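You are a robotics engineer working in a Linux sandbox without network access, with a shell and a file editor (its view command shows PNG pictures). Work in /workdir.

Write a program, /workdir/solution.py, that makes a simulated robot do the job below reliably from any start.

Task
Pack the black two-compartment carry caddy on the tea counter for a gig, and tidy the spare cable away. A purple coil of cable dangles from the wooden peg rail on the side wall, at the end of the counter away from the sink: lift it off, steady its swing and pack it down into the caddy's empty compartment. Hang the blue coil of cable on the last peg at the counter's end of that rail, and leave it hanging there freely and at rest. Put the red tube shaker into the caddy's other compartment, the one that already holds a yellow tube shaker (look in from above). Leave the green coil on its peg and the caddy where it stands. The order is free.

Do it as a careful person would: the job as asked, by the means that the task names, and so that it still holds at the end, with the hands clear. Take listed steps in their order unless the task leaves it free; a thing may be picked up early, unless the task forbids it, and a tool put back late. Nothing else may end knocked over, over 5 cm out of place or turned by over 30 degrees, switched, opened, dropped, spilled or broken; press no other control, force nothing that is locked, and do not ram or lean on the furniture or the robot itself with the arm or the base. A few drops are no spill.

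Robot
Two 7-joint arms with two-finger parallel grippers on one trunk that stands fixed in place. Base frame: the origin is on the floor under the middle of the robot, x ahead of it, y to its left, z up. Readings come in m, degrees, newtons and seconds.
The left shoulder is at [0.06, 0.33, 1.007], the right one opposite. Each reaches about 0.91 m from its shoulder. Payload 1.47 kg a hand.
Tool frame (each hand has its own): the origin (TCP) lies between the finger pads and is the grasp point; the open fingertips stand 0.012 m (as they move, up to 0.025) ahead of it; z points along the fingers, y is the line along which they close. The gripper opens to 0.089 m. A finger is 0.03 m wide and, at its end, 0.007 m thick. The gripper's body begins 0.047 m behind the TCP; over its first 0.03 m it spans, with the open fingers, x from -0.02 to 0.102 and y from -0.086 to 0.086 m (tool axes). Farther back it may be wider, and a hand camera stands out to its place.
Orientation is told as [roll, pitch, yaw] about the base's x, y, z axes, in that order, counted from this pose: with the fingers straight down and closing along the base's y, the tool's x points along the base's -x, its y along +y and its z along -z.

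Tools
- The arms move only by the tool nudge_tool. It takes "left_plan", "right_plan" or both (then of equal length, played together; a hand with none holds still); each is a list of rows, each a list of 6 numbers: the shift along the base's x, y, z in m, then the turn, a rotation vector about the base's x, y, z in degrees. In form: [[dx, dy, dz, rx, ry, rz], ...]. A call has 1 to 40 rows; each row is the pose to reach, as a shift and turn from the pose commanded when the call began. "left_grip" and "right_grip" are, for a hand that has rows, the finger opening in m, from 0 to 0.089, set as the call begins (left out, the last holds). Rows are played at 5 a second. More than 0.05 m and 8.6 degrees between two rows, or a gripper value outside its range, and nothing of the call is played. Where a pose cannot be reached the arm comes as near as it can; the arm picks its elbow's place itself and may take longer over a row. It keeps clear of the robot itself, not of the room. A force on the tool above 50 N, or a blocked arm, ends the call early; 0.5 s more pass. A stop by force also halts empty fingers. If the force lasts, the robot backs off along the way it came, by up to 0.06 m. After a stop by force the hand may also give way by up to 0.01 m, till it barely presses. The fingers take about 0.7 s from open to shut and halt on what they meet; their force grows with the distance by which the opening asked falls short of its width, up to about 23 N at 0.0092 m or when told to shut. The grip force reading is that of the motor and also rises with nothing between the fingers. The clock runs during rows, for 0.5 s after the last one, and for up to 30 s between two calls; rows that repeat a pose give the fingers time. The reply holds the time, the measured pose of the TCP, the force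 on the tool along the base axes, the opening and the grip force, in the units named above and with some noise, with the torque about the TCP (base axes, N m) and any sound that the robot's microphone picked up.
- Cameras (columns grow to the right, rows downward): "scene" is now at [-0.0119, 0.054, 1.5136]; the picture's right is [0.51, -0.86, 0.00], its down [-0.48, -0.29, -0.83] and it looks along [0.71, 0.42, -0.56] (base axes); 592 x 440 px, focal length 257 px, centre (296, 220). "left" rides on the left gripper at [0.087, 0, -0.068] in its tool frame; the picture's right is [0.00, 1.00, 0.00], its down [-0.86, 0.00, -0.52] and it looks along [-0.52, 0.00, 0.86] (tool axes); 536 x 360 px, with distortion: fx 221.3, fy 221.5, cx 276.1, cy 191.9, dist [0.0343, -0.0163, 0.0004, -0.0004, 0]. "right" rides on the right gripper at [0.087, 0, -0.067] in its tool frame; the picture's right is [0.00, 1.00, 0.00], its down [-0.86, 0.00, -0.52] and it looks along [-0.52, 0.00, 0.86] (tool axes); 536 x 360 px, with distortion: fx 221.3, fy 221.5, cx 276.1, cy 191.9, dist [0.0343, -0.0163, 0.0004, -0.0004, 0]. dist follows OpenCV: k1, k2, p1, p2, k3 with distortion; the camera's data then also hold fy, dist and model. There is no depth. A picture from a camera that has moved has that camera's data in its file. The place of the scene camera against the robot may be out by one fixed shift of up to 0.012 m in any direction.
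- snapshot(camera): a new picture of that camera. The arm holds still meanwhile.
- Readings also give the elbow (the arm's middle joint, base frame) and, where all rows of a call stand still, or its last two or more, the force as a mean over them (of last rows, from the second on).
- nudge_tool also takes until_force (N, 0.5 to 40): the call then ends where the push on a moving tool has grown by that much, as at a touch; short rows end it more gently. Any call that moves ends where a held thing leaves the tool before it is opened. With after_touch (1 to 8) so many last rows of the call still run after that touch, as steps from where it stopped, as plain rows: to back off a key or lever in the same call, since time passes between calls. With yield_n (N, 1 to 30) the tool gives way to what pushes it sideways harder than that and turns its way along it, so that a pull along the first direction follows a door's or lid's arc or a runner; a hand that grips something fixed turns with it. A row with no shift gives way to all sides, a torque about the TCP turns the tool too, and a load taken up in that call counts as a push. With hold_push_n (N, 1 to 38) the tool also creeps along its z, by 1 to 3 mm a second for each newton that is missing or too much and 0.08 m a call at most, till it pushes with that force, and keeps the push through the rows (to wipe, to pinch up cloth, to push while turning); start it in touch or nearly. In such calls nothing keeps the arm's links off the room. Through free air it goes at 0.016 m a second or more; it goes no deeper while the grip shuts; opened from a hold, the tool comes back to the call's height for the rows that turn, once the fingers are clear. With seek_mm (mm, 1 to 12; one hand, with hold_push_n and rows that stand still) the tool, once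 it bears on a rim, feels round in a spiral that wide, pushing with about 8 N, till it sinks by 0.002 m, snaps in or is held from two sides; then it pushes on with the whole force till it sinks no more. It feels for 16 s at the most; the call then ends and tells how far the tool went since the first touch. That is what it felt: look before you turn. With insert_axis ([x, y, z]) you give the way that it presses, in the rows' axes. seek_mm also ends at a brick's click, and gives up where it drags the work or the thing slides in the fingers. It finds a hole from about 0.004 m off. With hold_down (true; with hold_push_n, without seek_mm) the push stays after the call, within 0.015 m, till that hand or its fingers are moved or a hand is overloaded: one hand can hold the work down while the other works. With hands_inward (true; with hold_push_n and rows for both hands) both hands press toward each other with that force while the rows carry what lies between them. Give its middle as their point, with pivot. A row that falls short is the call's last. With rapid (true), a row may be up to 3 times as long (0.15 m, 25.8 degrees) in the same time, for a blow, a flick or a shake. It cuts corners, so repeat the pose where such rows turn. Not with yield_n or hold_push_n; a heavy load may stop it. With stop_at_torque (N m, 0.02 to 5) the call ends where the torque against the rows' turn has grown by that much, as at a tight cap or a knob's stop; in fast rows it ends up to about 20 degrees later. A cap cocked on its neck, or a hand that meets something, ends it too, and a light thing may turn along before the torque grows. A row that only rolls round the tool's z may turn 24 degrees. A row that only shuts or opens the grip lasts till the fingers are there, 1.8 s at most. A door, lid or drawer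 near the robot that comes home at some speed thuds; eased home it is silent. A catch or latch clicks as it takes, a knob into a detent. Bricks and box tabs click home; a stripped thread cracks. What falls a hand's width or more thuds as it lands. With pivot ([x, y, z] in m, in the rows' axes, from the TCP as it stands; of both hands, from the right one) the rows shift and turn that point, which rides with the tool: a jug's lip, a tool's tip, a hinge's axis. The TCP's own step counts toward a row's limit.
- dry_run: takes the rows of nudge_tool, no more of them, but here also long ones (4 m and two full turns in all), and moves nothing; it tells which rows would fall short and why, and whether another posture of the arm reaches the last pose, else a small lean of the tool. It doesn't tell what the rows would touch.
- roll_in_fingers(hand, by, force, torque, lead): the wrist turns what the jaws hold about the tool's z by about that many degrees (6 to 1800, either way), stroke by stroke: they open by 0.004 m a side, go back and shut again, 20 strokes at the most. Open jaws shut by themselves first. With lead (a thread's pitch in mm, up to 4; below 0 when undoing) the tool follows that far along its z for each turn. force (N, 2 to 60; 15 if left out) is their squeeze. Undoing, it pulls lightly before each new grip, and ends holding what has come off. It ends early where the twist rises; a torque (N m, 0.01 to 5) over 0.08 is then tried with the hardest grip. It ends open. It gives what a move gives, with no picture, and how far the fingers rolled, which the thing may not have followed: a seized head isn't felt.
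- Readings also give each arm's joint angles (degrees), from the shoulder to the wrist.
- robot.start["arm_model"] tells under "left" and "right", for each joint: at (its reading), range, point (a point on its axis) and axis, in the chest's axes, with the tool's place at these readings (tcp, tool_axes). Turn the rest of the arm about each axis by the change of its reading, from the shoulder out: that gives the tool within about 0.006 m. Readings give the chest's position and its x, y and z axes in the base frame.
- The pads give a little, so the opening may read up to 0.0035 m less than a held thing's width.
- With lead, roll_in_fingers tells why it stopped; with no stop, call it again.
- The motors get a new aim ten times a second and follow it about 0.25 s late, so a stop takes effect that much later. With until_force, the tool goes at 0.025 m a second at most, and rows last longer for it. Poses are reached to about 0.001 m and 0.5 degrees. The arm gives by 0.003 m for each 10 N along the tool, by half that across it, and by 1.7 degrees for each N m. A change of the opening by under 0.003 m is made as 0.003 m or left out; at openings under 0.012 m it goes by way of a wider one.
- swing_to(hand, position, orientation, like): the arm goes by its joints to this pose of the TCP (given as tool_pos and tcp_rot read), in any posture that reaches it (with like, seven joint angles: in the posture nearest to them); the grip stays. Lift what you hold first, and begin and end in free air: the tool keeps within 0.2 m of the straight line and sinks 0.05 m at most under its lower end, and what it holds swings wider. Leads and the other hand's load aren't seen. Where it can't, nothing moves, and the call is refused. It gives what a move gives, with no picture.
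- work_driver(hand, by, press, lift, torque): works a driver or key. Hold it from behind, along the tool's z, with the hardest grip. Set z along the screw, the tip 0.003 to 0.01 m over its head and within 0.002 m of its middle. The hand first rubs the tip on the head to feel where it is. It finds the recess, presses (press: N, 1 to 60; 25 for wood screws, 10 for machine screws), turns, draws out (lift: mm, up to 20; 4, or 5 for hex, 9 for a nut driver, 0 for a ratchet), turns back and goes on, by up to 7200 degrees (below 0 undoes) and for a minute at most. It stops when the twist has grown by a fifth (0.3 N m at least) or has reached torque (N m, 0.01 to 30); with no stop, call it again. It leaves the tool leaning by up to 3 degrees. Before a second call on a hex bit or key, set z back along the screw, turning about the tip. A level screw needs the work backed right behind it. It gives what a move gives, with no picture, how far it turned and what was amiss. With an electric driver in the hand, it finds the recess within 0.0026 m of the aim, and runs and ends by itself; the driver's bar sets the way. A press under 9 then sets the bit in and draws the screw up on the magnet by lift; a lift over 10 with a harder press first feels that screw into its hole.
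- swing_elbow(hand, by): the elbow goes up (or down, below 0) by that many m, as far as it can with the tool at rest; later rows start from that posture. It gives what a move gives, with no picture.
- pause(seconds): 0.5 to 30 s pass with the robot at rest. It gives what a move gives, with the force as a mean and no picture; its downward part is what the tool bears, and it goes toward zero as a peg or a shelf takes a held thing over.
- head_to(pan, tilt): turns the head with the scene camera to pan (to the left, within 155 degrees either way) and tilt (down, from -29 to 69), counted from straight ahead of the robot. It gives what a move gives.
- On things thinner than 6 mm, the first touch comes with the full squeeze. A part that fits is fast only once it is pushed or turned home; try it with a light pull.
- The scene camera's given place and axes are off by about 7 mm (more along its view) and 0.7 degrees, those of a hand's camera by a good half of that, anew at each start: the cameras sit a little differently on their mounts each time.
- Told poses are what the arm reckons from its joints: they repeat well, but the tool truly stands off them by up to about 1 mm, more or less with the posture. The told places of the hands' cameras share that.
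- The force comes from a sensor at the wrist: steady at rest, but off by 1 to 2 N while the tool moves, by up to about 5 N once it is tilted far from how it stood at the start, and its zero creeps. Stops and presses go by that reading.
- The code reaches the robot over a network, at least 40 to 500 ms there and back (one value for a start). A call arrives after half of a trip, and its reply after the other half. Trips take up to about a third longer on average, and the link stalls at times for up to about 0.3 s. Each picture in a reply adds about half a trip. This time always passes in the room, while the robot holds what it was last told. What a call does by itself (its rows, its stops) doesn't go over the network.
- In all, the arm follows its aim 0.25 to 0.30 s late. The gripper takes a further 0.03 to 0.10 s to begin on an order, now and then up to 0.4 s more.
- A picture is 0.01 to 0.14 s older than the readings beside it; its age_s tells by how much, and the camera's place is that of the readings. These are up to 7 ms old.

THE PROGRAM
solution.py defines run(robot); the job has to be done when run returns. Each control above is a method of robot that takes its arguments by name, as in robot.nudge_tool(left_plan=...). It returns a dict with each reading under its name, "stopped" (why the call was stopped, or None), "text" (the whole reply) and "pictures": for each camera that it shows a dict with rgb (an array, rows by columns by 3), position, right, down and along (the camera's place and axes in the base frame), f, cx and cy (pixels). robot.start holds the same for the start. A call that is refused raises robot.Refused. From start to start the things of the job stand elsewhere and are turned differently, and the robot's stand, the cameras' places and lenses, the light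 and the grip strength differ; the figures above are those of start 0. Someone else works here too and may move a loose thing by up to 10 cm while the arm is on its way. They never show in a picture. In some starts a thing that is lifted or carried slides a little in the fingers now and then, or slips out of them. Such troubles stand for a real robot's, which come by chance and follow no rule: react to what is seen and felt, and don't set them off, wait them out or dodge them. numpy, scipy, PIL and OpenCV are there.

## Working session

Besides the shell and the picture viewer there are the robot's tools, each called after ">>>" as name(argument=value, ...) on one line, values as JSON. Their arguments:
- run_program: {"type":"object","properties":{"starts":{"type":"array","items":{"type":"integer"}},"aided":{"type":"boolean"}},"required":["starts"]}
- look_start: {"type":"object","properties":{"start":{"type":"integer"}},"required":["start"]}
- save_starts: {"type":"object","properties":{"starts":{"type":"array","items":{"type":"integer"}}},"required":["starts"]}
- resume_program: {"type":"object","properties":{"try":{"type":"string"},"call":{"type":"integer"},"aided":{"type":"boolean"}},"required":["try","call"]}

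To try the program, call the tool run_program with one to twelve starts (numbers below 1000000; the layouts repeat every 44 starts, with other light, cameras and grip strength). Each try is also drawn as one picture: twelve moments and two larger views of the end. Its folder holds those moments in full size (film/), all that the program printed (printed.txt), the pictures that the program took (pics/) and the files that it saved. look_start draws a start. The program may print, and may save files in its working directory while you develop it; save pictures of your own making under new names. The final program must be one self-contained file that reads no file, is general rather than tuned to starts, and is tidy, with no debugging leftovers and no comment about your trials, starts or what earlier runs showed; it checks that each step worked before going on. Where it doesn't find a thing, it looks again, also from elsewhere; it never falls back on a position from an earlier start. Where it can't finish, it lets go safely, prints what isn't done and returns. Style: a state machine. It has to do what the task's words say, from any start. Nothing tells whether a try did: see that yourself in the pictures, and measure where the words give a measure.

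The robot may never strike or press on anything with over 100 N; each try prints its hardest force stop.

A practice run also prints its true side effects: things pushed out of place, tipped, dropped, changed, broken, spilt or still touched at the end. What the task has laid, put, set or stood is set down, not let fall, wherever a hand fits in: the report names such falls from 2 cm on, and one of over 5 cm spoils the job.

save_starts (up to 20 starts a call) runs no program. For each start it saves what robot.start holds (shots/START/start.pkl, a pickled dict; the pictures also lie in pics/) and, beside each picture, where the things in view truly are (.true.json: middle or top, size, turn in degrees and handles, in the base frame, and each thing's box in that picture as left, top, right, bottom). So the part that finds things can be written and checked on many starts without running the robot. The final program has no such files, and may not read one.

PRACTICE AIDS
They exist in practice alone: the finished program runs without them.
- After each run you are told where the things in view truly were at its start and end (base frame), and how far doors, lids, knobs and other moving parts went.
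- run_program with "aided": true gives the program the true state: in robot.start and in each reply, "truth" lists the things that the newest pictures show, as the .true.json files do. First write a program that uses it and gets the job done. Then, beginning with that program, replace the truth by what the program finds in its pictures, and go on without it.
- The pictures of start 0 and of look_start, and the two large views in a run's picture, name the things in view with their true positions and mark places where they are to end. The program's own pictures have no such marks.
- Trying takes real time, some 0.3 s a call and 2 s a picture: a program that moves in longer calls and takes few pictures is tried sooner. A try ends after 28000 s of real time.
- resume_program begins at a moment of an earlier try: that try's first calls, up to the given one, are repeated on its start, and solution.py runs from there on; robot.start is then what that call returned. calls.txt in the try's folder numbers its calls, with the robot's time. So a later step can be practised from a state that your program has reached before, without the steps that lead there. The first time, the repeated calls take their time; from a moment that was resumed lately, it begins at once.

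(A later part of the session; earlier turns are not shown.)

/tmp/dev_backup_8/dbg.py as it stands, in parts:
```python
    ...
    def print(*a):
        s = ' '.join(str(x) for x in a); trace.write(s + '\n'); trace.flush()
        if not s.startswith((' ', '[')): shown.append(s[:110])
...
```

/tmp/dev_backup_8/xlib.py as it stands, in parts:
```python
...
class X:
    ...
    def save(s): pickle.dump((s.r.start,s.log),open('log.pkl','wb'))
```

```bash
cd /workdir; cat dev/p3_world.py dev/p5_body.py
```

```text
# ------------------------------------------------------ shapes of the things

# The room's frame lies on the floor under the last peg: x towards the counter's back, y towards the side wall.
COUNTER_TOP, COUNTER_THICK, COUNTER_FRONT, COUNTER_Y = 0.91, 0.038, 0.108, (-1.9, 0.059)
OPEN_COUNTER = 0.26         # the x midway between the counter's front edge and what stands at its back
SINK_X, SINK_Y = (0.198, 0.7), (-1.334, -0.8)
BACK_WALL, SIDE_WALL, TILES_TOP = 0.74, 0.074, 1.315
RAIL_FACE, RAIL_X, RAIL_Z = 0.055, (-0.588, 0.128), (1.3, 1.425)
PEG_PITCH, PEG_RADIUS = 0.23, 0.01
PEG_ROOT, PEG_TIP = np.array([0, RAIL_FACE, 1.365]), np.array([0, -0.048, 1.383])
HUNG_HEIGHT = 1.3          # of the middle of a coil on a peg
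SHELF_FRONT, SHELF_LOW = 0.55, 1.395

COILS = ("purple", "blue")
COIL_RADIUS, COIL_HALF_WIDTH, COIL_HALF_THICK = 0.086, 0.009, 0.011
COIL_WEIGHT = 2.3
COIL_MIDDLE = 0.083         # radius of the strands' middle line, without the plugs
SHAKER_RADIUS, SHAKER_HALF, SHAKER_CAP = 0.0235, 0.06, 0.003

# The caddy's frame lies on the counter under its middle: y along the divider, x towards the yellow shaker.
CADDY_RIM, CADDY_FOOT = np.array([0.13, 0.18]), np.array([0.114, 0.164])
CADDY_HEIGHT, CADDY_FLOOR, CADDY_CORNER = 0.118, 0.004, 0.03
DIVIDER_HEIGHT, DIVIDER_FLAT = 0.21, 0.11

# The coffee machine's frame lies on the counter under its middle, and the kettle's under its axis.
KETTLE_PROFILE = ((0.072, 0.025), (0.062, 0.195))
MACHINE_BLOCKS = np.array([[[-0.07, -0.068, 0], [0.165, 0.068, 0.132]],
                           [[-0.151, -0.068, 0.132], [0.165, 0.068, 0.225]]])


def machine_boxes(machine):
    """Body, head, drip tray, spout and pod lever."""
    return ([box(machine, *corners, 0.012) for corners in MACHINE_BLOCKS]
            + [box(machine, [-0.165, -0.062, 0], [0, 0.062, 0.045], 0.01),
               box(machine, [-0.135, -0.025, 0.1], [0, 0.025, 0.14]),
               box(machine, [-0.14, -0.07, 0.215], [0, 0.07, 0.245], 0.02)])


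def kettle_boxes(kettle):
    """Base, lower and upper body, handle and spout, and the switch."""
    return ([box(kettle, [-r, -r, 0], [r, r, top], r) for r, top in ((0.09, 0.025), (0.079, 0.1), (0.072, 0.235))]
            + [box(kettle, [-0.016, -0.142, 0.03], [0.016, 0.09, 0.21]),
               box(kettle, [-0.11, -0.065, 0], [-0.06, -0.03, 0.048])])


def furniture(room, counter):
    """The walls, the shelves and what stands by the sink, the rail with the green coil; and the counter, if asked."""
    boxes = [box(room, [-2, SIDE_WALL, 0], [1, 0.3, 2.5]),
             box(room, [BACK_WALL, -2.5, 0], [1, 0.3, 2.5]),
             box(room, [COUNTER_FRONT - 0.02, COUNTER_Y[0], 0], [BACK_WALL, SIDE_WALL, COUNTER_TOP - 0.06]),
             box(room, [SHELF_FRONT, COUNTER_Y[0], SHELF_LOW - 0.02], [BACK_WALL, SIDE_WALL, 2.2]),
             box(room, [0.53, COUNTER_Y[0], COUNTER_TOP], [BACK_WALL, SIDE_WALL, COUNTER_TOP + 0.12]),
             box(room, [0.35, COUNTER_Y[0], COUNTER_TOP], [BACK_WALL, -0.9, COUNTER_TOP + 0.4]),
             box(room, [0.28, SIDE_WALL - 0.025, 1.41], [0.55, SIDE_WALL, 1.8]),
             box(room, [RAIL_X[0], RAIL_FACE, RAIL_Z[0]], [RAIL_X[1], SIDE_WALL, RAIL_Z[1]]),
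             box(room @ pose([-2 * PEG_PITCH, 0, 0]), [-0.105, 0.02, 1.19], [0.105, SIDE_WALL, 1.41])]
    for k, margin in enumerate((0, 0.006, 0.006)):
        place, radius = room @ pose(PEG_ROOT - k * PEG_PITCH * X, frame(PEG_TIP - PEG_ROOT, X)), PEG_RADIUS + margin
        boxes.append(box(place, [-radius, -radius, 0], [radius, radius, norm(PEG_TIP - PEG_ROOT) + margin], radius))
    return boxes + [box(room, [COUNTER_FRONT, COUNTER_Y[0], 0], [BACK_WALL, SIDE_WALL, COUNTER_TOP])] * counter


def trunk(chest):
    return [box(chest, [-0.18, -0.47, -0.33], [0.19, 0.47, -0.265]),
            box(chest, [-0.125, -0.035, -0.3], [-0.055, 0.035, 0.5], 0.035),
            box(chest, [-0.17, -0.1, 0.42], [0.03, 0.1, 0.6], 0.1)]


def caddy_boxes(caddy):
    boxes = [box(caddy, [-0.004, -CADDY_RIM[1], 0], [0.004, CADDY_RIM[1], CADDY_HEIGHT]),
             box(caddy, [-0.005, -DIVIDER_FLAT, 0], [0.005, DIVIDER_FLAT, DIVIDER_HEIGHT])]
    for s in (1, -1):
        for out, along, k in ((s * X, Y, 0), (s * Y, X, 1)):
            rise = (CADDY_RIM[k] - CADDY_FOOT[k]) * out + CADDY_HEIGHT * Z
            wall = caddy @ pose((CADDY_FOOT[k] - 0.003) * out, frame(rise, along))
            half = CADDY_RIM[1 - k] - 0.008
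            boxes.append(box(wall, [-half, -0.003, 0], [half, 0.003, norm(rise)]))
        slope = s * (DIVIDER_FLAT - CADDY_RIM[1]) * Y + (DIVIDER_HEIGHT - CADDY_HEIGHT) * Z
        edge = caddy @ pose(s * CADDY_RIM[1] * Y + CADDY_HEIGHT * Z, frame(slope, s * X))
        boxes.append(box(edge, [-0.005, -0.06, 0], [0.005, 0, norm(slope)]))
    return boxes


def shaker_boxes(shaker):
    size = np.array([SHAKER_RADIUS, SHAKER_RADIUS, SHAKER_HALF])
    return [box(shaker, -size, size, SHAKER_RADIUS)]


def thing_balls(name, place):
    if name in COILS:
        return np.column_stack([apply(place, turn(Z, np.arange(0, 360, 15)) @ (COIL_RADIUS * X)), np.full(24, 0.014)])
    core = np.outer(np.linspace(-1, 1, 4) * (SHAKER_HALF - SHAKER_RADIUS), Z)
    edges = [turn(Z, degrees) @ [SHAKER_RADIUS - 0.008, 0, end * (SHAKER_HALF - 0.008)]
             for degrees in range(0, 360, 45) for end in (1, -1)]
    return np.column_stack([apply(place, [*core, *edges]), [SHAKER_RADIUS] * len(core) + [0.01] * len(edges)])


def underside(name, place):
    """How high the lowest point of a thing is."""
    upright = abs(place[2, 2])
    tilted = np.sqrt(max(1 - upright ** 2, 0))
    if name in COILS:
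        return place[2, 3] - COIL_RADIUS * tilted - COIL_HALF_THICK
    return place[2, 3] - SHAKER_RADIUS * tilted - SHAKER_HALF * upright


def leaning(foot, top, along):
    """A coil that stands in the caddy's empty compartment, its foot and its top so far from the divider."""
    up = np.array([foot - top, 0, np.sqrt((2 * COIL_RADIUS) ** 2 - (foot - top) ** 2)])
    return pose(np.array([-foot, along, CADDY_FLOOR + COIL_HALF_THICK]) + up / 2, frame(np.cross(Y, up), up))


# ------------------------------------------------------- grasps and landings

# A grasp is the tool's pose in the frame of a thing. Coils and shakers are round, so any spin about their z will do.
COIL_OPENING, SHAKER_OPENING = 0.052, 0.068
COIL_RELEASE, SHAKER_RELEASE = 0.044, 0.056
COIL_SEATED = 0.0238        # the widest pinch in which the strands lie flat between the pads
SHAKER_HELD = (0.018, 0.018, 0.062)     # how far from its middle the grasp point may lie while the pads hold it well
SPINS = np.arange(0.0, 360.0, 15.0)
FACES = (np.eye(4), pose(rotation=turn(X, 180)))


def coil_grasp(tilt, flip, lead):
    """One finger inside the coil and one outside; the tips pass its middle plane by lead."""
    z = turn(X, -tilt) @ Z
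    corner = fingertip(0.024) * z[2] + 0.015 * abs(z[1])
    return pose(COIL_RADIUS * X + (lead - corner) * Z, frame(z, flip * np.cross(X, z)))


def shaker_grasp(tilt, flip, depth, short):
    """The fingers on both sides of the shaker, so far under its top, and so far short of its axis."""
    z = turn(Y, -tilt) @ -Z
    return pose((SHAKER_HALF - depth) * Z - short * z, frame(z, flip * np.cross(Y, z)))


def spun(things, grasp, angles=SPINS):
    spins = np.array([pose(rotation=r) @ grasp for r in turn(Z, angles)])
    return (np.reshape(things, (-1, 1, 4, 4)) @ spins).reshape(-1, 4, 4)


def moved(tools, by=(0, 0, 0), back=0.0):
    out = tools.copy()
    out[:, :3, 3] += np.asarray(by) - back * tools[:, :3, 2]
    return out


def tightness(gap, least, wanted=0.02):
    """What a free distance costs: nothing from wanted on, and endlessly much under the least."""
    return np.where(gap > least, 2.5 * (1 - np.clip(gap / wanted, 0, 1)) ** 2, np.inf)


class Care:
    """A shaker rolls away if it falls, so it is best carried upright, no higher than need be, and over the counter."""

    def __init__(self, room, grasp):
        self.into_room, self.grasp, self.held = inv(room), grasp, inv(grasp)

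    def risk(self, tools):
        """How bad a fall from each of these tool poses would be."""
        places = self.into_room @ tools @ self.held
        height = np.maximum(places[..., 2, 3] - SHAKER_HALF - COUNTER_TOP, 0.07)
        tilt = np.degrees(np.arccos(np.minimum(np.abs(places[..., 2, 2]), 1)))
        astray = ramp(np.abs(places[..., 0, 3] - OPEN_COUNTER), 0.07, 0.15)
        return height * (5 + 30 * ramp(tilt, 3, 30) + 30 * astray)

    def righted(self, tools, goals, shares):
        """The tool poses with the shaker upright, at heights between that of a short lift and that of the goals."""
        places, low = tools @ self.held, COUNTER_TOP + SHAKER_HALF + 0.07
        axes = places[:, :3, 2] * np.sign(places[:, 2:3, 2])
        tilts = np.degrees(np.arccos(np.minimum(axes[:, 2:], 1)))
        places[:, :3, :3] = rotations(tilts * unit(np.cross(axes, Z))) @ places[:, :3, :3]
        places[:, 2, 3] = low + shares * ((goals @ self.held)[:, 2, 3] + 0.02 - low)
        return places @ self.grasp


def unhooking(planner, room, coil, grasp):
    """Ways to take a hanging coil: in along the fingers, out from under the rail, up off the peg and past its tip."""
    tools, out = spun(coil, grasp), -room[:3, 1]
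    clear = (apply(room, PEG_TIP) - coil[:3, 3]) @ out + 0.05
    ways = np.stack([moved(tools, back=0.09), tools, moved(tools, 0.008 * Z + 0.014 * out),
                     moved(tools, 0.03 * Z + 0.025 * out), moved(tools, 0.055 * Z + clear * out)], axis=1)
    gap = planner.gaps(ways, hand_balls(COIL_OPENING, tips=False))
    tips = planner.gaps(ways, hand_balls(COIL_OPENING))
    height = (tools[:, 2, 3] - coil[2, 3]) / COIL_RADIUS
    costs = tightness(gap, 0.006) + tightness(tips, 0, 0.012) + 0.5 * np.maximum(-height - 0.3, 0)
    return Choices([(ways, np.where(height < 0.8, costs, np.inf))], 1)


def lifting(planner, name, thing, grasp):
    """Ways to take a thing up from where it stands or lies; the counter's top isn't among the obstacles.

    A hand that comes at a slant to a lying shaker stays a little higher, so that its lower finger clears the counter.
    """
    coil = name in COILS
    tools = spun([thing @ face for face in FACES], grasp, SPINS if coil else np.arange(0, 360, 7.5))
    tools, extra = planner.scatter(tools, 0, (0.006, 0.004, 0.005, 0, 7, 0), 0 if coil else 20)
    hand, load = hand_balls(COIL_OPENING if coil else SHAKER_OPENING), thing_balls(name, inv(grasp))
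    least, spare = (-0.001, 0.001) if coil else (0.003, 0.014 - norm(grasp[:2, 3]))
    sunk = np.maximum(COUNTER_TOP + least - (carried(tools, hand)[:, :, 2] - hand[:, 3]).min(axis=1), 0)
    use = (sunk < spare) & (tools[:, 2, 2] < 0.2)
    tools, extra = moved(tools[use], np.outer(sunk[use], Z)), (extra + 60 * sunk)[use]
    level, along, parts = tools[:, :3, 2] * [1, 1, 0], planner.obstacles.gap_along, []
    for start, end in ((moved(tools, 0.015 * Z, back=0.08), moved(tools, 0.07 * Z - 0.03 * level)),
                       (moved(tools, 0.06 * Z, back=0.04), moved(tools, 0.07 * Z - 0.03 * level)),
                       (moved(tools, 0.1 * Z), moved(tools, 0.14 * Z - 0.03 * level)),
                       (moved(tools, 0.012 * Z, back=0.1), moved(tools, 0.025 * Z, back=0.1))):
        ways = np.stack([start, moved(tools, back=0.035), tools, moved(tools, 0.015 * Z), end], axis=1)
        gap = planner.gaps(ways, hand)
        ways, costs, gap = ways[gap > 0], extra[gap > 0] + 0.05 * len(parts), gap[gap > 0]
        gap = np.minimum(gap, along(ways[:, :1], hand) - HAND_ROOM + 0.002)
        free = along(ways[:, 3:], load) - np.minimum(along(ways[:, 2:3], load), 0.015)
        parts.append((ways, costs + tightness(gap, 0.003, 0.025) + tightness(free + 0.02, 0.012)))
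    return Choices(parts, 2, 60)


def hanging(planner, room, grasp):
    """Ways to hang a held coil: over the peg's tip, down onto the peg, and back along the fingers."""
    seat = PEG_ROOT + 0.33 * (PEG_TIP - PEG_ROOT)
    coil = room @ pose([*seat[:2], HUNG_HEIGHT], frame(Y, Z))
    tools, out = spun(coil, grasp), -room[:3, 1]
    ways = np.stack([moved(tools, 0.055 * Z + 0.12 * out), moved(tools, 0.03 * Z), tools,
                     moved(tools, back=0.09)], axis=1)
    height = (tools[:, 2, 3] - coil[2, 3]) / COIL_RADIUS
    costs = tightness(planner.gaps(ways, hand_balls(COIL_OPENING)), 0.006) + 0.5 * np.maximum(-height, 0)
    return Choices([(ways, np.where(height < 0.8, costs, np.inf))], 2)


def packing(planner, caddy, grasp):
    """Ways to stand a held coil in the empty compartment, best leaning towards the divider as it will rest.

    The place a little above the floor is for where the hand doesn't fit in any deeper.
    """
    leans = ((0.083, 0.04, 0, 0), (0.078, 0.055, 0, 0.2), (0.04, 0.075, 0, 0.8), (0.034, 0.115, 0, 1),
             (0.05, 0.133, 0, 1.2), (0.06, 0.142, 0.012, 1.8))
    coils, costs = zip(*[(caddy @ shifted(leaning(foot, top, along), short * Z) @ face, cost + 4 * abs(along))
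                         for foot, top, short, cost in leans
                         for along in (0, 0.022, -0.022, 0.044, -0.044) for face in FACES])
    coils, costs = planner.scatter(np.array(coils), costs, (0.003, 0.012, 0.01, 12, 6, 7.5), 15)
    ring = thing_balls("purple", np.eye(4))
    fits = planner.obstacles.gap(carried(coils, ring), ring[:, 3]) > -0.004
    tools, costs = spun(coils[fits], grasp), np.repeat(costs[fits], len(SPINS))
    low = 1 - (tools - tools @ inv(grasp))[:, 2, 3] / COIL_RADIUS
    tools, costs = tools[low < 0.88], (costs + 0.5 * low)[low < 0.88]
    ways = np.stack([moved(tools, 0.15 * Z), moved(tools, 0.03 * Z), tools,
                     moved(tools, back=0.04), moved(tools, back=0.085)], axis=1)
    return Choices([(ways, costs + tightness(planner.gaps(ways, hand_balls(COIL_RELEASE)), 0.005))], 2)


def stowing(planner, places, costs, grasp):
    """Ways to stand a held shaker at one of the places in the caddy.

    An upright hand doesn't reach far when it is high, so the shaker may come in leaning towards the shoulder.
    """
    hand, load = hand_balls(SHAKER_RELEASE), thing_balls("red", inv(grasp))
    places, costs = planner.scatter(places, costs, (0.01, 0.01, 0, 9, 9, 7.5), 5)
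    tools, costs = spun(places, grasp), np.repeat(costs, len(SPINS))
    low = np.stack([moved(tools, 0.03 * Z), tools], axis=1)
    gap = planner.gaps(low, hand)
    gap[gap > 0] = np.minimum(gap[gap > 0], planner.gaps(low[gap > 0, :1], load) + 0.005)
    first = Choices([(np.arange(len(tools)), costs + tightness(gap, 0.004))], most=40 + 80 * planner.thorough).ways
    tools, costs, parts = tools[first], costs[first], []
    middles = (tools @ inv(grasp))[:, :3, 3]
    axes = np.cross(Z, unit((planner.arm.shoulder - middles) * [1, 1, 0]))
    over_the_rim = COUNTER_TOP + CADDY_HEIGHT + SHAKER_HALF + 0.028 - middles[:, 2]
    for lean, swing in ((0, 0), (12, 0), (22, 0), (18, 40), (18, -40)):
        above = []
        for rise, share in ((over_the_rim, 1), (np.full(len(tools), 0.08), 0.4)):
            tilt = rotations(share * lean * axes @ turn(Z, swing))
            above.append(np.array([pose(middle + up * Z, r) @ pose(-middle) @ tool
                                   for middle, up, r, tool in zip(middles, rise, tilt, tools)]).reshape(-1, 4, 4))
        way_in = [*above, moved(tools, 0.03 * Z)]
        ways = np.stack([*way_in, tools, *way_in[::-1]], axis=1)
        gap = np.minimum(planner.gaps(ways[:, :4], hand), planner.gaps(ways[:, :3], load) + 0.005)
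        parts.append((ways, costs + 0.02 * lean + tightness(gap, 0.004)))
    return Choices(parts, 3)


def setting(planner, name, places, costs, grasp):
    """Ways to set a held thing down at one of the places on the counter."""
    hand = hand_balls(COIL_RELEASE if name in COILS else SHAKER_RELEASE)
    tools = spun([place @ face for place in places for face in FACES], grasp)
    costs = np.repeat(costs, len(FACES) * len(SPINS))
    clear = (carried(tools, hand)[:, :, 2] - hand[:, 3]).min(axis=1) > COUNTER_TOP - 0.006
    ways = np.stack([moved(tools, 0.07 * Z), moved(tools, 0.025 * Z), tools,
                     moved(tools, 0.055 * Z, back=0.03)], axis=1)
    use = clear & (tools[:, 2, 2] < 0.2)
    return Choices([(ways[use], costs[use] + tightness(planner.gaps(ways[use], hand), 0.005))], 2)


def vantages(planner, camera, target, towards, across, distance):
    """Poses from which a hand's camera sees the target from about the given direction and distance."""
    random, count = np.random.default_rng(3), 400
    directions = unit(unit(towards) + random.normal(0, 0.25, (count, 3)))
    distances = distance * random.uniform(0.85, 1.2, count)
    rolls = random.choice([0, 180], count) + random.normal(0, 25, count)
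    tools = np.array([pose(target + d * far, frame(-d, across) @ turn(Z, roll) @ turn(X, -10)) @ inv(camera)
                      for d, far, roll in zip(directions, distances, rolls)])[:, None]
    costs = 8 * (1 - directions @ unit(towards)) + np.abs(distances / distance - 1) + np.sin(np.radians(rolls)) ** 2
    return Choices([(tools, costs + tightness(planner.gaps(tools, hand_balls(MAX_OPENING)), 0.03, 0.05))])


def parkings(planner, zone):
    """Poses for an idle hand: near its own shoulder, in free air, and far from where the work is."""
    random, count = np.random.default_rng(4), 300
    places = planner.arm.shoulder + random.uniform([0.1, -0.25, 0.05], [0.4, 0.25, 0.35], (count, 3))
    spins = rotations(random.normal(0, [15, 25, 30], (count, 3)))
    tools = np.array([pose(place, spin @ TOOL_DOWN) for place, spin in zip(places, spins)])[:, None]
    hand = hand_balls(MAX_OPENING)
    away = zone.gap(carried(tools[:, 0], hand), hand[:, 3], 0.2)
    return Choices([(tools, tightness(planner.gaps(tools, hand), 0.03, 0.05) + tightness(away, -1, 0.2))])


# ------------------------------------------------------------------ moving

HANDS = ("left", "right")


class Stuck(Exception):
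    """A step didn't work; the text tells what was seen or felt."""


class Body:
    """The robot's latest readings, and its simple moves."""

    def __init__(self, robot):
        self.robot, self.readings = robot, robot.start
        self.chest = pose(robot.start["chest position"], np.array(robot.start["chest axes"]).T)
        self.arms = {hand: Arm(hand, robot.start["arm_model"][hand], self.chest) for hand in HANDS}
        self.gains = {camera: white_balance(picture["rgb"]) for camera, picture in robot.start["pictures"].items()}
        self.cameras = {}
        for hand in HANDS:
            picture = robot.start["pictures"][hand]
            camera = pose(picture["position"], np.array([picture["right"], picture["down"], picture["along"]]).T)
            self.cameras[hand] = inv(self.tool(hand)) @ camera

    def call(self, control, **arguments):
        try:
            self.readings = getattr(self.robot, control)(**arguments)
        except self.robot.Refused as refusal:
            raise Stuck(f"{control} was refused: {refusal}")
        stopped = self.readings["stopped"]
        for hand in HANDS:
            if "blocked" in (stopped or "") and hand in stopped:
                self.arms[hand].bumps.append(self.joints(hand))
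        return stopped

    def tool(self, hand):
        rotation = Rotation.from_euler("xyz", self.readings[hand + "_tcp_rot"], degrees=True).as_matrix()
        return pose(self.readings[hand + "_tool_pos"], rotation @ TOOL_DOWN)

    def joints(self, hand):
        return np.array(self.readings[hand + "_joint angles"], float)

    def opening(self, hand):
        return float(np.clip(self.readings[hand + "_opening"], 0, MAX_OPENING))

    def force(self, hand):
        return np.array(self.readings[hand + "_ft_force"], float)

    def balls(self, hand, arm_margin, hand_margin):
        arm, shape = self.arms[hand], hand_balls(self.opening(hand))
        centres = arm_centres(arm, arm.links(self.joints(hand)))[0], apply(self.tool(hand), shape[:, :3])
        radii = ARM_BALLS[:, 4] + arm_margin, shape[:, 3] + hand_margin
        return np.column_stack([np.concatenate(centres), np.concatenate(radii)])

    def view(self, camera, picture=None):
        picture = picture or self.robot.snapshot(camera=camera)["pictures"][camera]
        arms = np.concatenate([self.balls(hand, 0.012, 0.004) for hand in HANDS])
        return View(camera, picture, self.gains[camera], arms)

    def face(self, point):
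        """Turns the head to a point."""
        x, y, z = point - np.array(self.robot.start["pictures"]["scene"]["position"]) * Z
        self.call("head_to", pan=float(np.clip(np.degrees(np.arctan2(y, x)), -150, 150)),
                  tilt=float(np.clip(np.degrees(np.arctan2(-z, np.hypot(x, y))), -25, 65)))

    def move(self, hand, target, step=0.025, **options):
        """A straight move that starts and ends softly; gives why it was stopped, if it was."""
        here = self.tool(hand)
        shift, spin = difference(here, target)
        length = max(norm(shift) / step, norm(spin) / min(200 * step, 5.5))
        if length > 36:
            halfway = pose(here[:3, 3] + shift / 2, rotations(spin / 2) @ here[:3, :3])
            return self.move(hand, halfway, step, **options) or self.move(hand, target, step, **options)
        count = int(np.ceil(length)) + 2
        speeds = np.minimum(np.minimum(np.arange(count), np.arange(count)[::-1]) + 1, 3)
        rows = np.outer(np.cumsum(speeds) / speeds.sum(), np.concatenate([shift, spin]))
        return self.call("nudge_tool", **{hand + "_plan": rows.tolist()}, **options)

    def grip(self, hand, opening):
        self.call("nudge_tool", **{hand + "_plan": [[0.0] * 6] * 4, hand + "_grip": float(opening)})

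    def travel(self, hand, choices, obstacles, load=(), care=None):
        """Takes the hand to the start of one of the ways; gives that way up to where the fingers work, and the rest."""
        shape = np.concatenate([hand_balls(self.opening(hand)), np.reshape(load, (-1, 4))])
        planner, escapes = Planner(self.arms[hand], obstacles, shape, care=care), 0
        if not np.isfinite(planner.price(choices, 500)):
            raise Stuck(f"the {hand} arm can't work there")
        for _ in range(8):
            steps, which = planner.route(self.joints(hand), choices) or (None, None)
            if steps is None and planner.care:
                planner.care = None
                continue
            if steps is None:
                out, escapes = planner.escape(self.joints(hand)), escapes + 1
                if out is None or escapes > 2 or self.move(hand, out, until_force=10):
                    raise Stuck(f"the {hand} arm has no free way there")
                continue
            while steps:
                step = steps.pop(0)
                if isinstance(step, float):
                    stopped = self.call("swing_elbow", hand=hand, by=step + 0.003 * float(np.sign(step)))
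                else:
                    stopped = self.move(hand, step)
                if stopped:
                    raise Stuck(stopped)
                if not planner.holds(self.joints(hand), steps, choices.ways[which]):
                    break
            else:
                return np.split(choices.ways[which], [choices.work + 1])
        raise Stuck(f"the {hand} arm doesn't take the postures that were planned")
```

```bash
cd /workdir; cmp solution.py dev/lib.py && echo same; grep -n -i -E "open\(|pickle|truth|debug|trial|start [0-9]|layout|aided|fooled|import " solution.py; python -c "import solution; print(solution.run)"
```

```text
same
9:from functools import partial
11:import cv2
12:import numpy as np
13:from numpy.linalg import inv, norm, solve, svd
14:from scipy.spatial.transform import Rotation
1090:def peaks(trials, values, count, apart):
1091:    """Which are the best trials that differ from each other by more than apart in some parameter."""
1094:        if len(chosen) < count and all((np.abs(trials[i] - trials[k]) > apart).any() for k in chosen):
<function run at 0x7f2c251cc360>
```

>>> run_program(starts=[252,253,254,255,256,257,258,259,260,261,262,263])

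```text
start 252: the program ran to its end; ended at 291 s after 82 calls; force stops 0; side effects: none; picture: runs/026_start252/film.png
truly, at the start (base frame, m): coiled cable middle [0.86, 0.337, 1.297], turned -45.0 degrees; caddy top [0.586, -0.156, 0.914], turned 45.0 degrees; coiled cable middle [0.856, 0.074, 0.921], turned 42.0 degrees; right cable peg top [0.831, 0.308, 1.374], turned -45.0 degrees; tube shaker middle [1.011, -0.034, 0.97], turned 131.0 degrees; tube shaker middle [0.592, -0.352, 0.974], turned -45.0 degrees; coiled cable middle [0.535, 0.662, 1.297], turned -45.0 degrees; carry caddy middle [0.627, -0.197, 1.015], turned 45.0 degrees
truly, at the end (base frame, m): coiled cable middle [0.592, -0.175, 1.003], turned 41.0 degrees; caddy top [0.586, -0.156, 0.914], turned 45.0 degrees; coiled cable middle [0.844, 0.32, 1.301], turned 130.0 degrees; right cable peg top [0.831, 0.308, 1.374], turned -45.0 degrees; tube shaker middle [1.011, -0.034, 0.97], turned 131.0 degrees; carry caddy middle [0.628, -0.198, 1.015], turned 45.0 degrees; tube shaker middle [0.592, -0.352, 0.974], turned -45.0 degrees; coffee machine pod lever middle [0.855, -0.256, 1.145], turned to -0.0 degrees (shut 0.0, open 95.0)
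truly, parts that move: coffee machine pod lever turns from 0 (shut) to 95 (open) degrees: -0 at the start, -0 to -0 on the way, -0 at the end; kettle switch turns from 0 (shut) to 14 (open) degrees: -0 at the start, -0 to -0 on the way, -0 at the end; kettle lid turns from 0 (shut) to 82 (open) degrees: -0 at the start, -0 to -0 on the way, -0 at the end; coffee machine brew button slides from 0 (shut) to 2 (open) mm: -0 at the start, -0 to -0 on the way, -0 at the end; top tea counter drawer slides from 0 (shut) to 475 (open) mm: 0 at the start, 0 to 0 on the way, 0 at the end; second tea counter drawer slides from 0 (shut) to 475 (open) mm: 0 at the start, 0 to 0 on the way, 0 at the end
no arm reaches the red thing with a grasp that is of use
no arm reaches the red thing with a grasp that is of use
no arm reaches the red thing with a grasp that is of use
not done: the red shaker isn't in the yellow shaker's compartment

start 253: the program ran to its end; ended at 446 s after 145 calls; force stops 0; side effects: none; picture: runs/026_start253/film.png
truly, at the start (base frame, m): coiled cable middle [0.47, 0.496, 1.297], turned 0.0 degrees; coiled cable middle [0.673, 0.374, 0.921], turned -89.0 degrees; tube shaker middle [0.836, 0.455, 0.97], turned -146.0 degrees
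truly, at the end (base frame, m): coiled cable middle [0.643, 0.012, 1.006], turned -118.0 degrees; caddy top [0.625, 0.052, 0.914], turned 90.0 degrees; coiled cable middle [0.47, 0.485, 1.3], turned -170.0 degrees; right cable peg top [0.47, 0.455, 1.374], turned 0.0 degrees; tube shaker middle [0.771, 0.175, 0.974], turned 93.0 degrees; caddy top [0.742, 0.052, 0.914], turned 90.0 degrees; carry caddy middle [0.684, 0.052, 1.015], turned 90.0 degrees; tube shaker middle [0.768, -0.082, 0.974], turned 0.0 degrees
truly, parts that move: coffee machine pod lever turns from 0 (shut) to 95 (open) degrees: -0 at the start, -0 to -0 on the way, -0 at the end; kettle switch turns from 0 (shut) to 14 (open) degrees: -0 at the start, -0 to -0 on the way, -0 at the end; kettle lid turns from 0 (shut) to 82 (open) degrees: -0 at the start, -0 to -0 on the way, -0 at the end; coffee machine brew button slides from 0 (shut) to 2 (open) mm: -0 at the start, -0 to -0 on the way, -0 at the end; top tea counter drawer slides from 0 (shut) to 475 (open) mm: 0 at the start, 0 to 0 on the way, 0 at the end; second tea counter drawer slides from 0 (shut) to 475 (open) mm: 0 at the start, 0 to 0 on the way, 0 at the end
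take (red): stopped in row 4 (left hand): the held thing left the tool; the commanded pose is now the measured one
lower (red): stopped in row 5 (left hand): the force on the tool changed by as much as was asked; the commanded pose now lies on the row's line, as far along as the tool got
done

start 254: the program ran to its end; ended at 503 s after 166 calls; force stops 0; side effects: none; picture: runs/026_start254/film.png
truly, at the start (base frame, m): coiled cable middle [0.42, 0.496, 1.297], turned 0.0 degrees; coiled cable middle [0.63, 0.233, 0.921], turned 180.0 degrees; tube shaker middle [0.795, 0.19, 0.97], turned -156.0 degrees
truly, at the end (base frame, m): coiled cable middle [0.588, -0.06, 0.999], turned -141.0 degrees; caddy top [0.575, -0.077, 0.914], turned 90.0 degrees; coiled cable middle [0.42, 0.483, 1.302], turned -172.0 degrees; right cable peg top [0.42, 0.455, 1.374], turned 0.0 degrees; tube shaker middle [0.713, 0.05, 0.974], turned -156.0 degrees; carry caddy middle [0.634, -0.077, 1.015], turned 90.0 degrees; coffee machine pod lever middle [0.835, 0.043, 1.145], turned to -0.0 degrees (shut 0.0, open 95.0); tube shaker middle [0.718, -0.211, 0.974], turned 0.0 degrees
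truly, parts that move: coffee machine pod lever turns from 0 (shut) to 95 (open) degrees: -0 at the start, -0 to -0 on the way, -0 at the end; kettle lid turns from 0 (shut) to 82 (open) degrees: -0 at the start, -0 to -0 on the way, -0 at the end; kettle switch turns from 0 (shut) to 14 (open) degrees: -0 at the start, -0 to -0 on the way, -0 at the end; coffee machine brew button slides from 0 (shut) to 2 (open) mm: -0 at the start, -0 to -0 on the way, -0 at the end; top tea counter drawer slides from 0 (shut) to 475 (open) mm: 0 at the start, 0 to 0 on the way, 0 at the end; second tea counter drawer slides from 0 (shut) to 475 (open) mm: 0 at the start, 0 to 0 on the way, 0 at the end
take (red): stopped in row 5 (left hand): the held thing left the tool; the commanded pose is now the measured one
done

start 255: the program ran to its end; ended at 275 s after 96 calls; force stops 0; side effects: none; picture: runs/026_start255/film.png
truly, at the start (base frame, m): coiled cable middle [0.37, 0.546, 1.297], turned 0.0 degrees; coiled cable middle [0.634, 0.421, 0.921], turned -152.0 degrees; right cable peg top [0.37, 0.505, 1.374], turned 0.0 degrees; tube shaker middle [0.559, 0.233, 0.97], turned 160.0 degrees
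truly, at the end (base frame, m): coiled cable middle [0.545, 0.014, 1.007], turned -104.0 degrees; caddy top [0.525, 0.002, 0.914], turned 90.0 degrees; coiled cable middle [0.37, 0.529, 1.302], turned -179.0 degrees; tube shaker middle [0.661, 0.069, 0.974], turned -141.0 degrees; caddy top [0.642, 0.002, 0.914], turned 90.0 degrees; coffee machine pod lever middle [0.785, 0.122, 1.145], turned to -0.0 degrees (shut 0.0, open 95.0); carry caddy middle [0.583, 0.002, 1.015], turned 90.0 degrees; tube shaker middle [0.667, -0.132, 0.974], turned 0.0 degrees
truly, parts that move: coffee machine pod lever turns from 0 (shut) to 95 (open) degrees: -0 at the start, -0 to -0 on the way, -0 at the end; kettle lid turns from 0 (shut) to 82 (open) degrees: -0 at the start, -0 to -0 on the way, -0 at the end; kettle switch turns from 0 (shut) to 14 (open) degrees: -0 at the start, -0 to -0 on the way, -0 at the end; coffee machine brew button slides from 0 (shut) to 2 (open) mm: -0 at the start, -0 to -0 on the way, -0 at the end; top tea counter drawer slides from 0 (shut) to 475 (open) mm: 0 at the start, 0 to 0 on the way, 0 at the end; second tea counter drawer slides from 0 (shut) to 475 (open) mm: 0 at the start, 0 to 0 on the way, 0 at the end
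done

start 256: the program ran to its end; ended at 329 s after 128 calls; force stops 0; side effects: none; picture: runs/026_start256/film.png
truly, at the start (base frame, m): coiled cable middle [0.719, 0.054, 1.297], turned -45.0 degrees; coiled cable middle [0.791, -0.167, 0.921], turned -35.0 degrees; right cable peg top [0.689, 0.025, 1.374], turned -45.0 degrees; tube shaker middle [0.832, -0.354, 0.97], turned 156.0 degrees; coiled cable middle [0.393, 0.379, 1.297], turned -45.0 degrees; carry caddy middle [0.501, -0.465, 1.015], turned 45.0 degrees; tube shaker middle [0.466, -0.619, 0.974], turned -45.0 degrees
truly, at the end (base frame, m): coiled cable middle [0.462, -0.443, 1.0], turned 96.0 degrees; caddy top [0.46, -0.424, 0.914], turned 45.0 degrees; coiled cable middle [0.705, 0.037, 1.3], turned -45.0 degrees; right cable peg top [0.689, 0.025, 1.374], turned -45.0 degrees; tube shaker middle [0.553, -0.529, 0.974], turned -109.0 degrees; caddy top [0.543, -0.507, 0.914], turned 45.0 degrees; coiled cable middle [0.393, 0.379, 1.297], turned -45.0 degrees; carry caddy middle [0.502, -0.466, 1.015], turned 45.0 degrees; coffee machine pod lever middle [0.729, -0.523, 1.145], turned to -0.0 degrees (shut 0.0, open 95.0); tube shaker middle [0.466, -0.62, 0.974], turned -45.0 degrees
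truly, parts that move: coffee machine pod lever turns from 0 (shut) to 95 (open) degrees: -0 at the start, -0 to -0 on the way, -0 at the end; kettle lid turns from 0 (shut) to 82 (open) degrees: -0 at the start, -0 to -0 on the way, -0 at the end; kettle switch turns from 0 (shut) to 14 (open) degrees: -0 at the start, -0 to -0 on the way, -0 at the end; coffee machine brew button slides from 0 (shut) to 2 (open) mm: -0 at the start, -0 to -0 on the way, -0 at the end; top tea counter drawer slides from 0 (shut) to 475 (open) mm: 0 at the start, 0 to 0 on the way, 0 at the end; second tea counter drawer slides from 0 (shut) to 475 (open) mm: 0 at the start, 0 to 0 on the way, 0 at the end
done

start 257: the program ran to its end; ended at 417 s after 140 calls; force stops 0; side effects: none; picture: runs/026_start257/film.png
truly, at the start (base frame, m): coiled cable middle [0.719, 0.054, 1.297], turned -45.0 degrees; coiled cable middle [0.815, -0.16, 0.921], turned 38.0 degrees; right cable peg top [0.689, 0.025, 1.374], turned -45.0 degrees; tube shaker middle [0.849, -0.347, 0.97], turned -69.0 degrees; coiled cable middle [0.393, 0.379, 1.297], turned -45.0 degrees; carry caddy middle [0.55, -0.416, 1.015], turned 45.0 degrees; tube shaker middle [0.515, -0.57, 0.974], turned -45.0 degrees
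truly, at the end (base frame, m): coiled cable middle [0.539, -0.377, 1.003], turned 88.0 degrees; caddy top [0.509, -0.375, 0.914], turned 45.0 degrees; coiled cable middle [0.703, 0.043, 1.3], turned 134.0 degrees; right cable peg top [0.689, 0.025, 1.374], turned -45.0 degrees; tube shaker middle [0.59, -0.49, 0.974], turned 58.0 degrees; caddy top [0.592, -0.457, 0.914], turned 45.0 degrees; coiled cable middle [0.393, 0.379, 1.297], turned -45.0 degrees; coffee machine pod lever middle [0.778, -0.474, 1.145], turned to -0.0 degrees (shut 0.0, open 95.0); carry caddy middle [0.551, -0.416, 1.015], turned 45.0 degrees; tube shaker middle [0.515, -0.57, 0.974], turned -45.0 degrees
truly, parts that move: coffee machine pod lever turns from 0 (shut) to 95 (open) degrees: -0 at the start, -0 to -0 on the way, -0 at the end; kettle switch turns from 0 (shut) to 14 (open) degrees: -0 at the start, -0 to -0 on the way, -0 at the end; kettle lid turns from 0 (shut) to 82 (open) degrees: -0 at the start, -0 to -0 on the way, -0 at the end; coffee machine brew button slides from 0 (shut) to 2 (open) mm: -0 at the start, -0 to -0 on the way, -0 at the end; top tea counter drawer slides from 0 (shut) to 475 (open) mm: 0 at the start, 0 to 0 on the way, 0 at the end; second tea counter drawer slides from 0 (shut) to 475 (open) mm: 0 at the start, 0 to 0 on the way, 0 at the end
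done

start 258: the program ran to its end; ended at 369 s after 130 calls; force stops 0; side effects: none; picture: runs/026_start258/film.png
truly, at the start (base frame, m): coiled cable middle [0.47, 0.496, 1.297], turned 0.0 degrees; coiled cable middle [0.68, 0.364, 0.921], turned 180.0 degrees; tube shaker middle [0.859, 0.328, 0.97], turned -144.0 degrees; coiled cable middle [0.01, 0.496, 1.297], turned 0.0 degrees
truly, at the end (base frame, m): coiled cable middle [0.63, 0.046, 0.998], turned -136.0 degrees; caddy top [0.625, 0.054, 0.914], turned 90.0 degrees; coiled cable middle [0.471, 0.485, 1.301], turned -175.0 degrees; right cable peg top [0.47, 0.455, 1.374], turned 0.0 degrees; tube shaker middle [0.761, 0.184, 0.974], turned -176.0 degrees; carry caddy middle [0.683, 0.054, 1.015], turned 90.0 degrees; coffee machine pod lever middle [0.885, 0.174, 1.145], turned to -0.0 degrees (shut 0.0, open 95.0); tube shaker middle [0.768, -0.08, 0.974], turned 0.0 degrees
truly, parts that move: coffee machine pod lever turns from 0 (shut) to 95 (open) degrees: -0 at the start, -0 to -0 on the way, -0 at the end; kettle switch turns from 0 (shut) to 14 (open) degrees: -0 at the start, -0 to -0 on the way, -0 at the end; kettle lid turns from 0 (shut) to 82 (open) degrees: -0 at the start, -0 to -0 on the way, -0 at the end; top tea counter drawer slides from 0 (shut) to 475 (open) mm: 0 at the start, 0 to 0 on the way, 0 at the end; second tea counter drawer slides from 0 (shut) to 475 (open) mm: 0 at the start, 0 to 0 on the way, 0 at the end; coffee machine brew button slides from 0 (shut) to 2 (open) mm: -0 at the start, -0 to -0 on the way, -0 at the end
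done

start 259: the program ran to its end; ended at 290 s after 108 calls; force stops 0; side effects: none; picture: runs/026_start259/film.png
truly, at the start (base frame, m): coiled cable middle [0.683, 0.089, 1.297], turned -45.0 degrees; caddy top [0.485, -0.327, 0.914], turned 45.0 degrees; coiled cable middle [0.744, -0.147, 0.921], turned 135.0 degrees; right cable peg top [0.654, 0.06, 1.374], turned -45.0 degrees; tube shaker middle [0.865, -0.273, 0.97], turned -59.0 degrees; coiled cable middle [0.358, 0.415, 1.297], turned -45.0 degrees; carry caddy middle [0.527, -0.369, 1.015], turned 45.0 degrees; tube shaker middle [0.492, -0.523, 0.974], turned -45.0 degrees; coffee machine pod lever middle [0.754, -0.427, 1.145], turned to -0.0 degrees (shut 0.0, open 95.0)
truly, at the end (base frame, m): coiled cable middle [0.5, -0.328, 1.0], turned 88.0 degrees; caddy top [0.486, -0.328, 0.914], turned 45.0 degrees; coiled cable middle [0.665, 0.072, 1.302], turned -48.0 degrees; right cable peg top [0.654, 0.06, 1.374], turned -45.0 degrees; tube shaker middle [0.565, -0.412, 0.974], turned 87.0 degrees; carry caddy middle [0.527, -0.369, 1.015], turned 45.0 degrees; coffee machine pod lever middle [0.754, -0.427, 1.145], turned to -0.0 degrees (shut 0.0, open 95.0); tube shaker middle [0.492, -0.523, 0.974], turned -45.0 degrees
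truly, parts that move: coffee machine pod lever turns from 0 (shut) to 95 (open) degrees: -0 at the start, -0 to -0 on the way, -0 at the end; kettle lid turns from 0 (shut) to 82 (open) degrees: -0 at the start, -0 to -0 on the way, -0 at the end; coffee machine brew button slides from 0 (shut) to 2 (open) mm: -0 at the start, -0 to -0 on the way, -0 at the end; top tea counter drawer slides from 0 (shut) to 475 (open) mm: 0 at the start, 0 to 0 on the way, 0 at the end; kettle switch turns from 0 (shut) to 14 (open) degrees: -0 at the start, -0 to -0 on the way, -0 at the end; second tea counter drawer slides from 0 (shut) to 475 (open) mm: 0 at the start, 0 to 0 on the way, 0 at the end
done

start 260: the program ran to its end; ended at 416 s after 151 calls; force stops 0; side effects: none; picture: runs/026_start260/film.png
truly, at the start (base frame, m): coiled cable middle [0.47, 0.496, 1.297], turned 0.0 degrees; coiled cable middle [0.678, 0.409, 0.921], turned 130.0 degrees; tube shaker middle [0.891, 0.265, 0.97], turned 132.0 degrees
truly, at the end (base frame, m): coiled cable middle [0.675, -0.001, 1.001], turned 158.0 degrees; caddy top [0.662, 0.01, 0.914], turned 90.0 degrees; coiled cable middle [0.47, 0.486, 1.301], turned -179.0 degrees; right cable peg top [0.47, 0.455, 1.374], turned 0.0 degrees; tube shaker middle [0.788, 0.129, 0.974], turned 135.0 degrees; carry caddy middle [0.721, 0.01, 1.015], turned 90.0 degrees; tube shaker middle [0.805, -0.124, 0.974], turned 0.0 degrees
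truly, parts that move: coffee machine pod lever turns from 0 (shut) to 95 (open) degrees: -0 at the start, -0 to -0 on the way, -0 at the end; kettle switch turns from 0 (shut) to 14 (open) degrees: -0 at the start, -0 to -0 on the way, -0 at the end; kettle lid turns from 0 (shut) to 82 (open) degrees: -0 at the start, -0 to -0 on the way, -0 at the end; coffee machine brew button slides from 0 (shut) to 2 (open) mm: -0 at the start, -0 to -0 on the way, -0 at the end; top tea counter drawer slides from 0 (shut) to 475 (open) mm: 0 at the start, 0 to 0 on the way, 0 at the end; second tea counter drawer slides from 0 (shut) to 475 (open) mm: 0 at the start, 0 to 0 on the way, 0 at the end
done

start 261: the simulator could not run this start; take another

start 262: the program ran to its end; ended at 439 s after 155 calls; force stops 0; side effects: none; picture: runs/026_start262/film.png
truly, at the start (base frame, m): coiled cable middle [0.42, 0.496, 1.297], turned 0.0 degrees; coiled cable middle [0.659, 0.408, 0.921], turned -107.0 degrees; tube shaker middle [0.838, 0.316, 0.97], turned 11.0 degrees; coiled cable middle [-0.04, 0.496, 1.297], turned 0.0 degrees
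truly, at the end (base frame, m): coiled cable middle [0.633, 0.028, 0.999], turned -112.0 degrees; caddy top [0.624, 0.011, 0.914], turned 90.0 degrees; coiled cable middle [0.417, 0.483, 1.299], turned 0.0 degrees; right cable peg top [0.42, 0.455, 1.374], turned 0.0 degrees; tube shaker middle [0.76, 0.143, 0.974], turned -19.0 degrees; carry caddy middle [0.682, 0.011, 1.015], turned 90.0 degrees; tube shaker middle [0.766, -0.124, 0.974], turned 0.0 degrees
truly, parts that move: coffee machine pod lever turns from 0 (shut) to 95 (open) degrees: -0 at the start, -0 to -0 on the way, -0 at the end; kettle switch turns from 0 (shut) to 14 (open) degrees: -0 at the start, -0 to -0 on the way, -0 at the end; kettle lid turns from 0 (shut) to 82 (open) degrees: -0 at the start, -0 to -0 on the way, -0 at the end; coffee machine brew button slides from 0 (shut) to 2 (open) mm: -0 at the start, -0 to -0 on the way, -0 at the end; top tea counter drawer slides from 0 (shut) to 475 (open) mm: 0 at the start, 0 to 0 on the way, 0 at the end; second tea counter drawer slides from 0 (shut) to 475 (open) mm: 0 at the start, 0 to 0 on the way, 0 at the end
done

start 263: the program ran to its end; ended at 291 s after 94 calls; force stops 0; side effects: none; picture: runs/026_start263/film.png
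truly, at the start (base frame, m): coiled cable middle [0.648, 0.054, 1.297], turned -45.0 degrees; caddy top [0.439, -0.425, 0.914], turned 45.0 degrees; coiled cable middle [0.74, -0.145, 0.921], turned -124.0 degrees; right cable peg top [0.619, 0.025, 1.374], turned -45.0 degrees; tube shaker middle [0.881, -0.293, 0.97], turned -115.0 degrees; coiled cable middle [0.323, 0.379, 1.297], turned -45.0 degrees; carry caddy middle [0.48, -0.466, 1.015], turned 45.0 degrees; tube shaker middle [0.445, -0.621, 0.974], turned -45.0 degrees; coffee machine pod lever middle [0.708, -0.524, 1.145], turned to -0.0 degrees (shut 0.0, open 95.0)
truly, at the end (base frame, m): coiled cable middle [0.445, -0.436, 1.001], turned -158.0 degrees; caddy top [0.439, -0.425, 0.914], turned 45.0 degrees; coiled cable middle [0.637, 0.037, 1.3], turned 138.0 degrees; right cable peg top [0.619, 0.025, 1.374], turned -45.0 degrees; tube shaker middle [0.525, -0.506, 0.974], turned 2.0 degrees; coiled cable middle [0.323, 0.379, 1.297], turned -45.0 degrees; carry caddy middle [0.481, -0.466, 1.015], turned 45.0 degrees; coffee machine pod lever middle [0.708, -0.524, 1.145], turned to -0.0 degrees (shut 0.0, open 95.0); tube shaker middle [0.445, -0.621, 0.974], turned -45.0 degrees
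truly, parts that move: coffee machine pod lever turns from 0 (shut) to 95 (open) degrees: -0 at the start, -0 to -0 on the way, -0 at the end; coffee machine brew button slides from 0 (shut) to 2 (open) mm: -0 at the start, -0 to -0 on the way, -0 at the end; top tea counter drawer slides from 0 (shut) to 475 (open) mm: 0 at the start, 0 to 0 on the way, 0 at the end; kettle switch turns from 0 (shut) to 14 (open) degrees: -0 at the start, -0 to -0 on the way, -0 at the end; kettle lid turns from 0 (shut) to 82 (open) degrees: -0 at the start, -0 to -0 on the way, -0 at the end; second tea counter drawer slides from 0 (shut) to 475 (open) mm: 0 at the start, 0 to 0 on the way, 0 at the end
done
```

```bash
cd /workdir; ls runs/026_start253 runs/026_start253/pics | tail -30; cat > /tmp/endsheet.py <<'E'
import sys,glob,os
from PIL import Image, ImageDraw
runs=sys.argv[2:]; tiles=[]
for r in runs:
    film=Image.open(f'/workdir/runs/{r}/film.png').convert('RGB')
    big=film.crop((40,600,600,1000)).resize((420,300))
    pics=sorted(p for p in glob.glob(f'/workdir/runs/{r}/pics/*.png') if 'scene' not in p)
    hand=Image.open(pics[-1]).convert('RGB').resize((447,300))
    t=Image.new('RGB',(867,300)); t.paste(big,(0,0)); t.paste(hand,(420,0)); ImageDraw.Draw(t).text((4,4),r,fill=(255,255,0)); tiles.append(t)
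W=2; H=(len(tiles)+1)//2
s=Image.new('RGB',(867*W,300*H))
for i,t in enumerate(tiles): s.paste(t,(867*(i%W),300*(i//W)))
s.save(sys.argv[1])
E
python /tmp/endsheet.py /tmp/end_a.png 026_start253 026_start254 026_start255 026_start256 026_start257 026_start258; python /tmp/endsheet.py /tmp/end_b.png 026_start259 026_start260 026_start262 026_start263
```

```text
125_left.json
125_left.png
130_left.json
130_left.png
131_scene.json
131_scene.png
135_left.json
135_left.png
138_left.json
138_left.png
140_left.json
140_left.png
145_left.json
145_left.png
146_scene.json
146_scene.png
151_left.json
151_left.png
155_left.json
155_left.png
156_scene.json
156_scene.png
158_left.json
158_left.png
168_left.json
168_left.png
172_left.json
172_left.png
174_scene.json
174_scene.png
```

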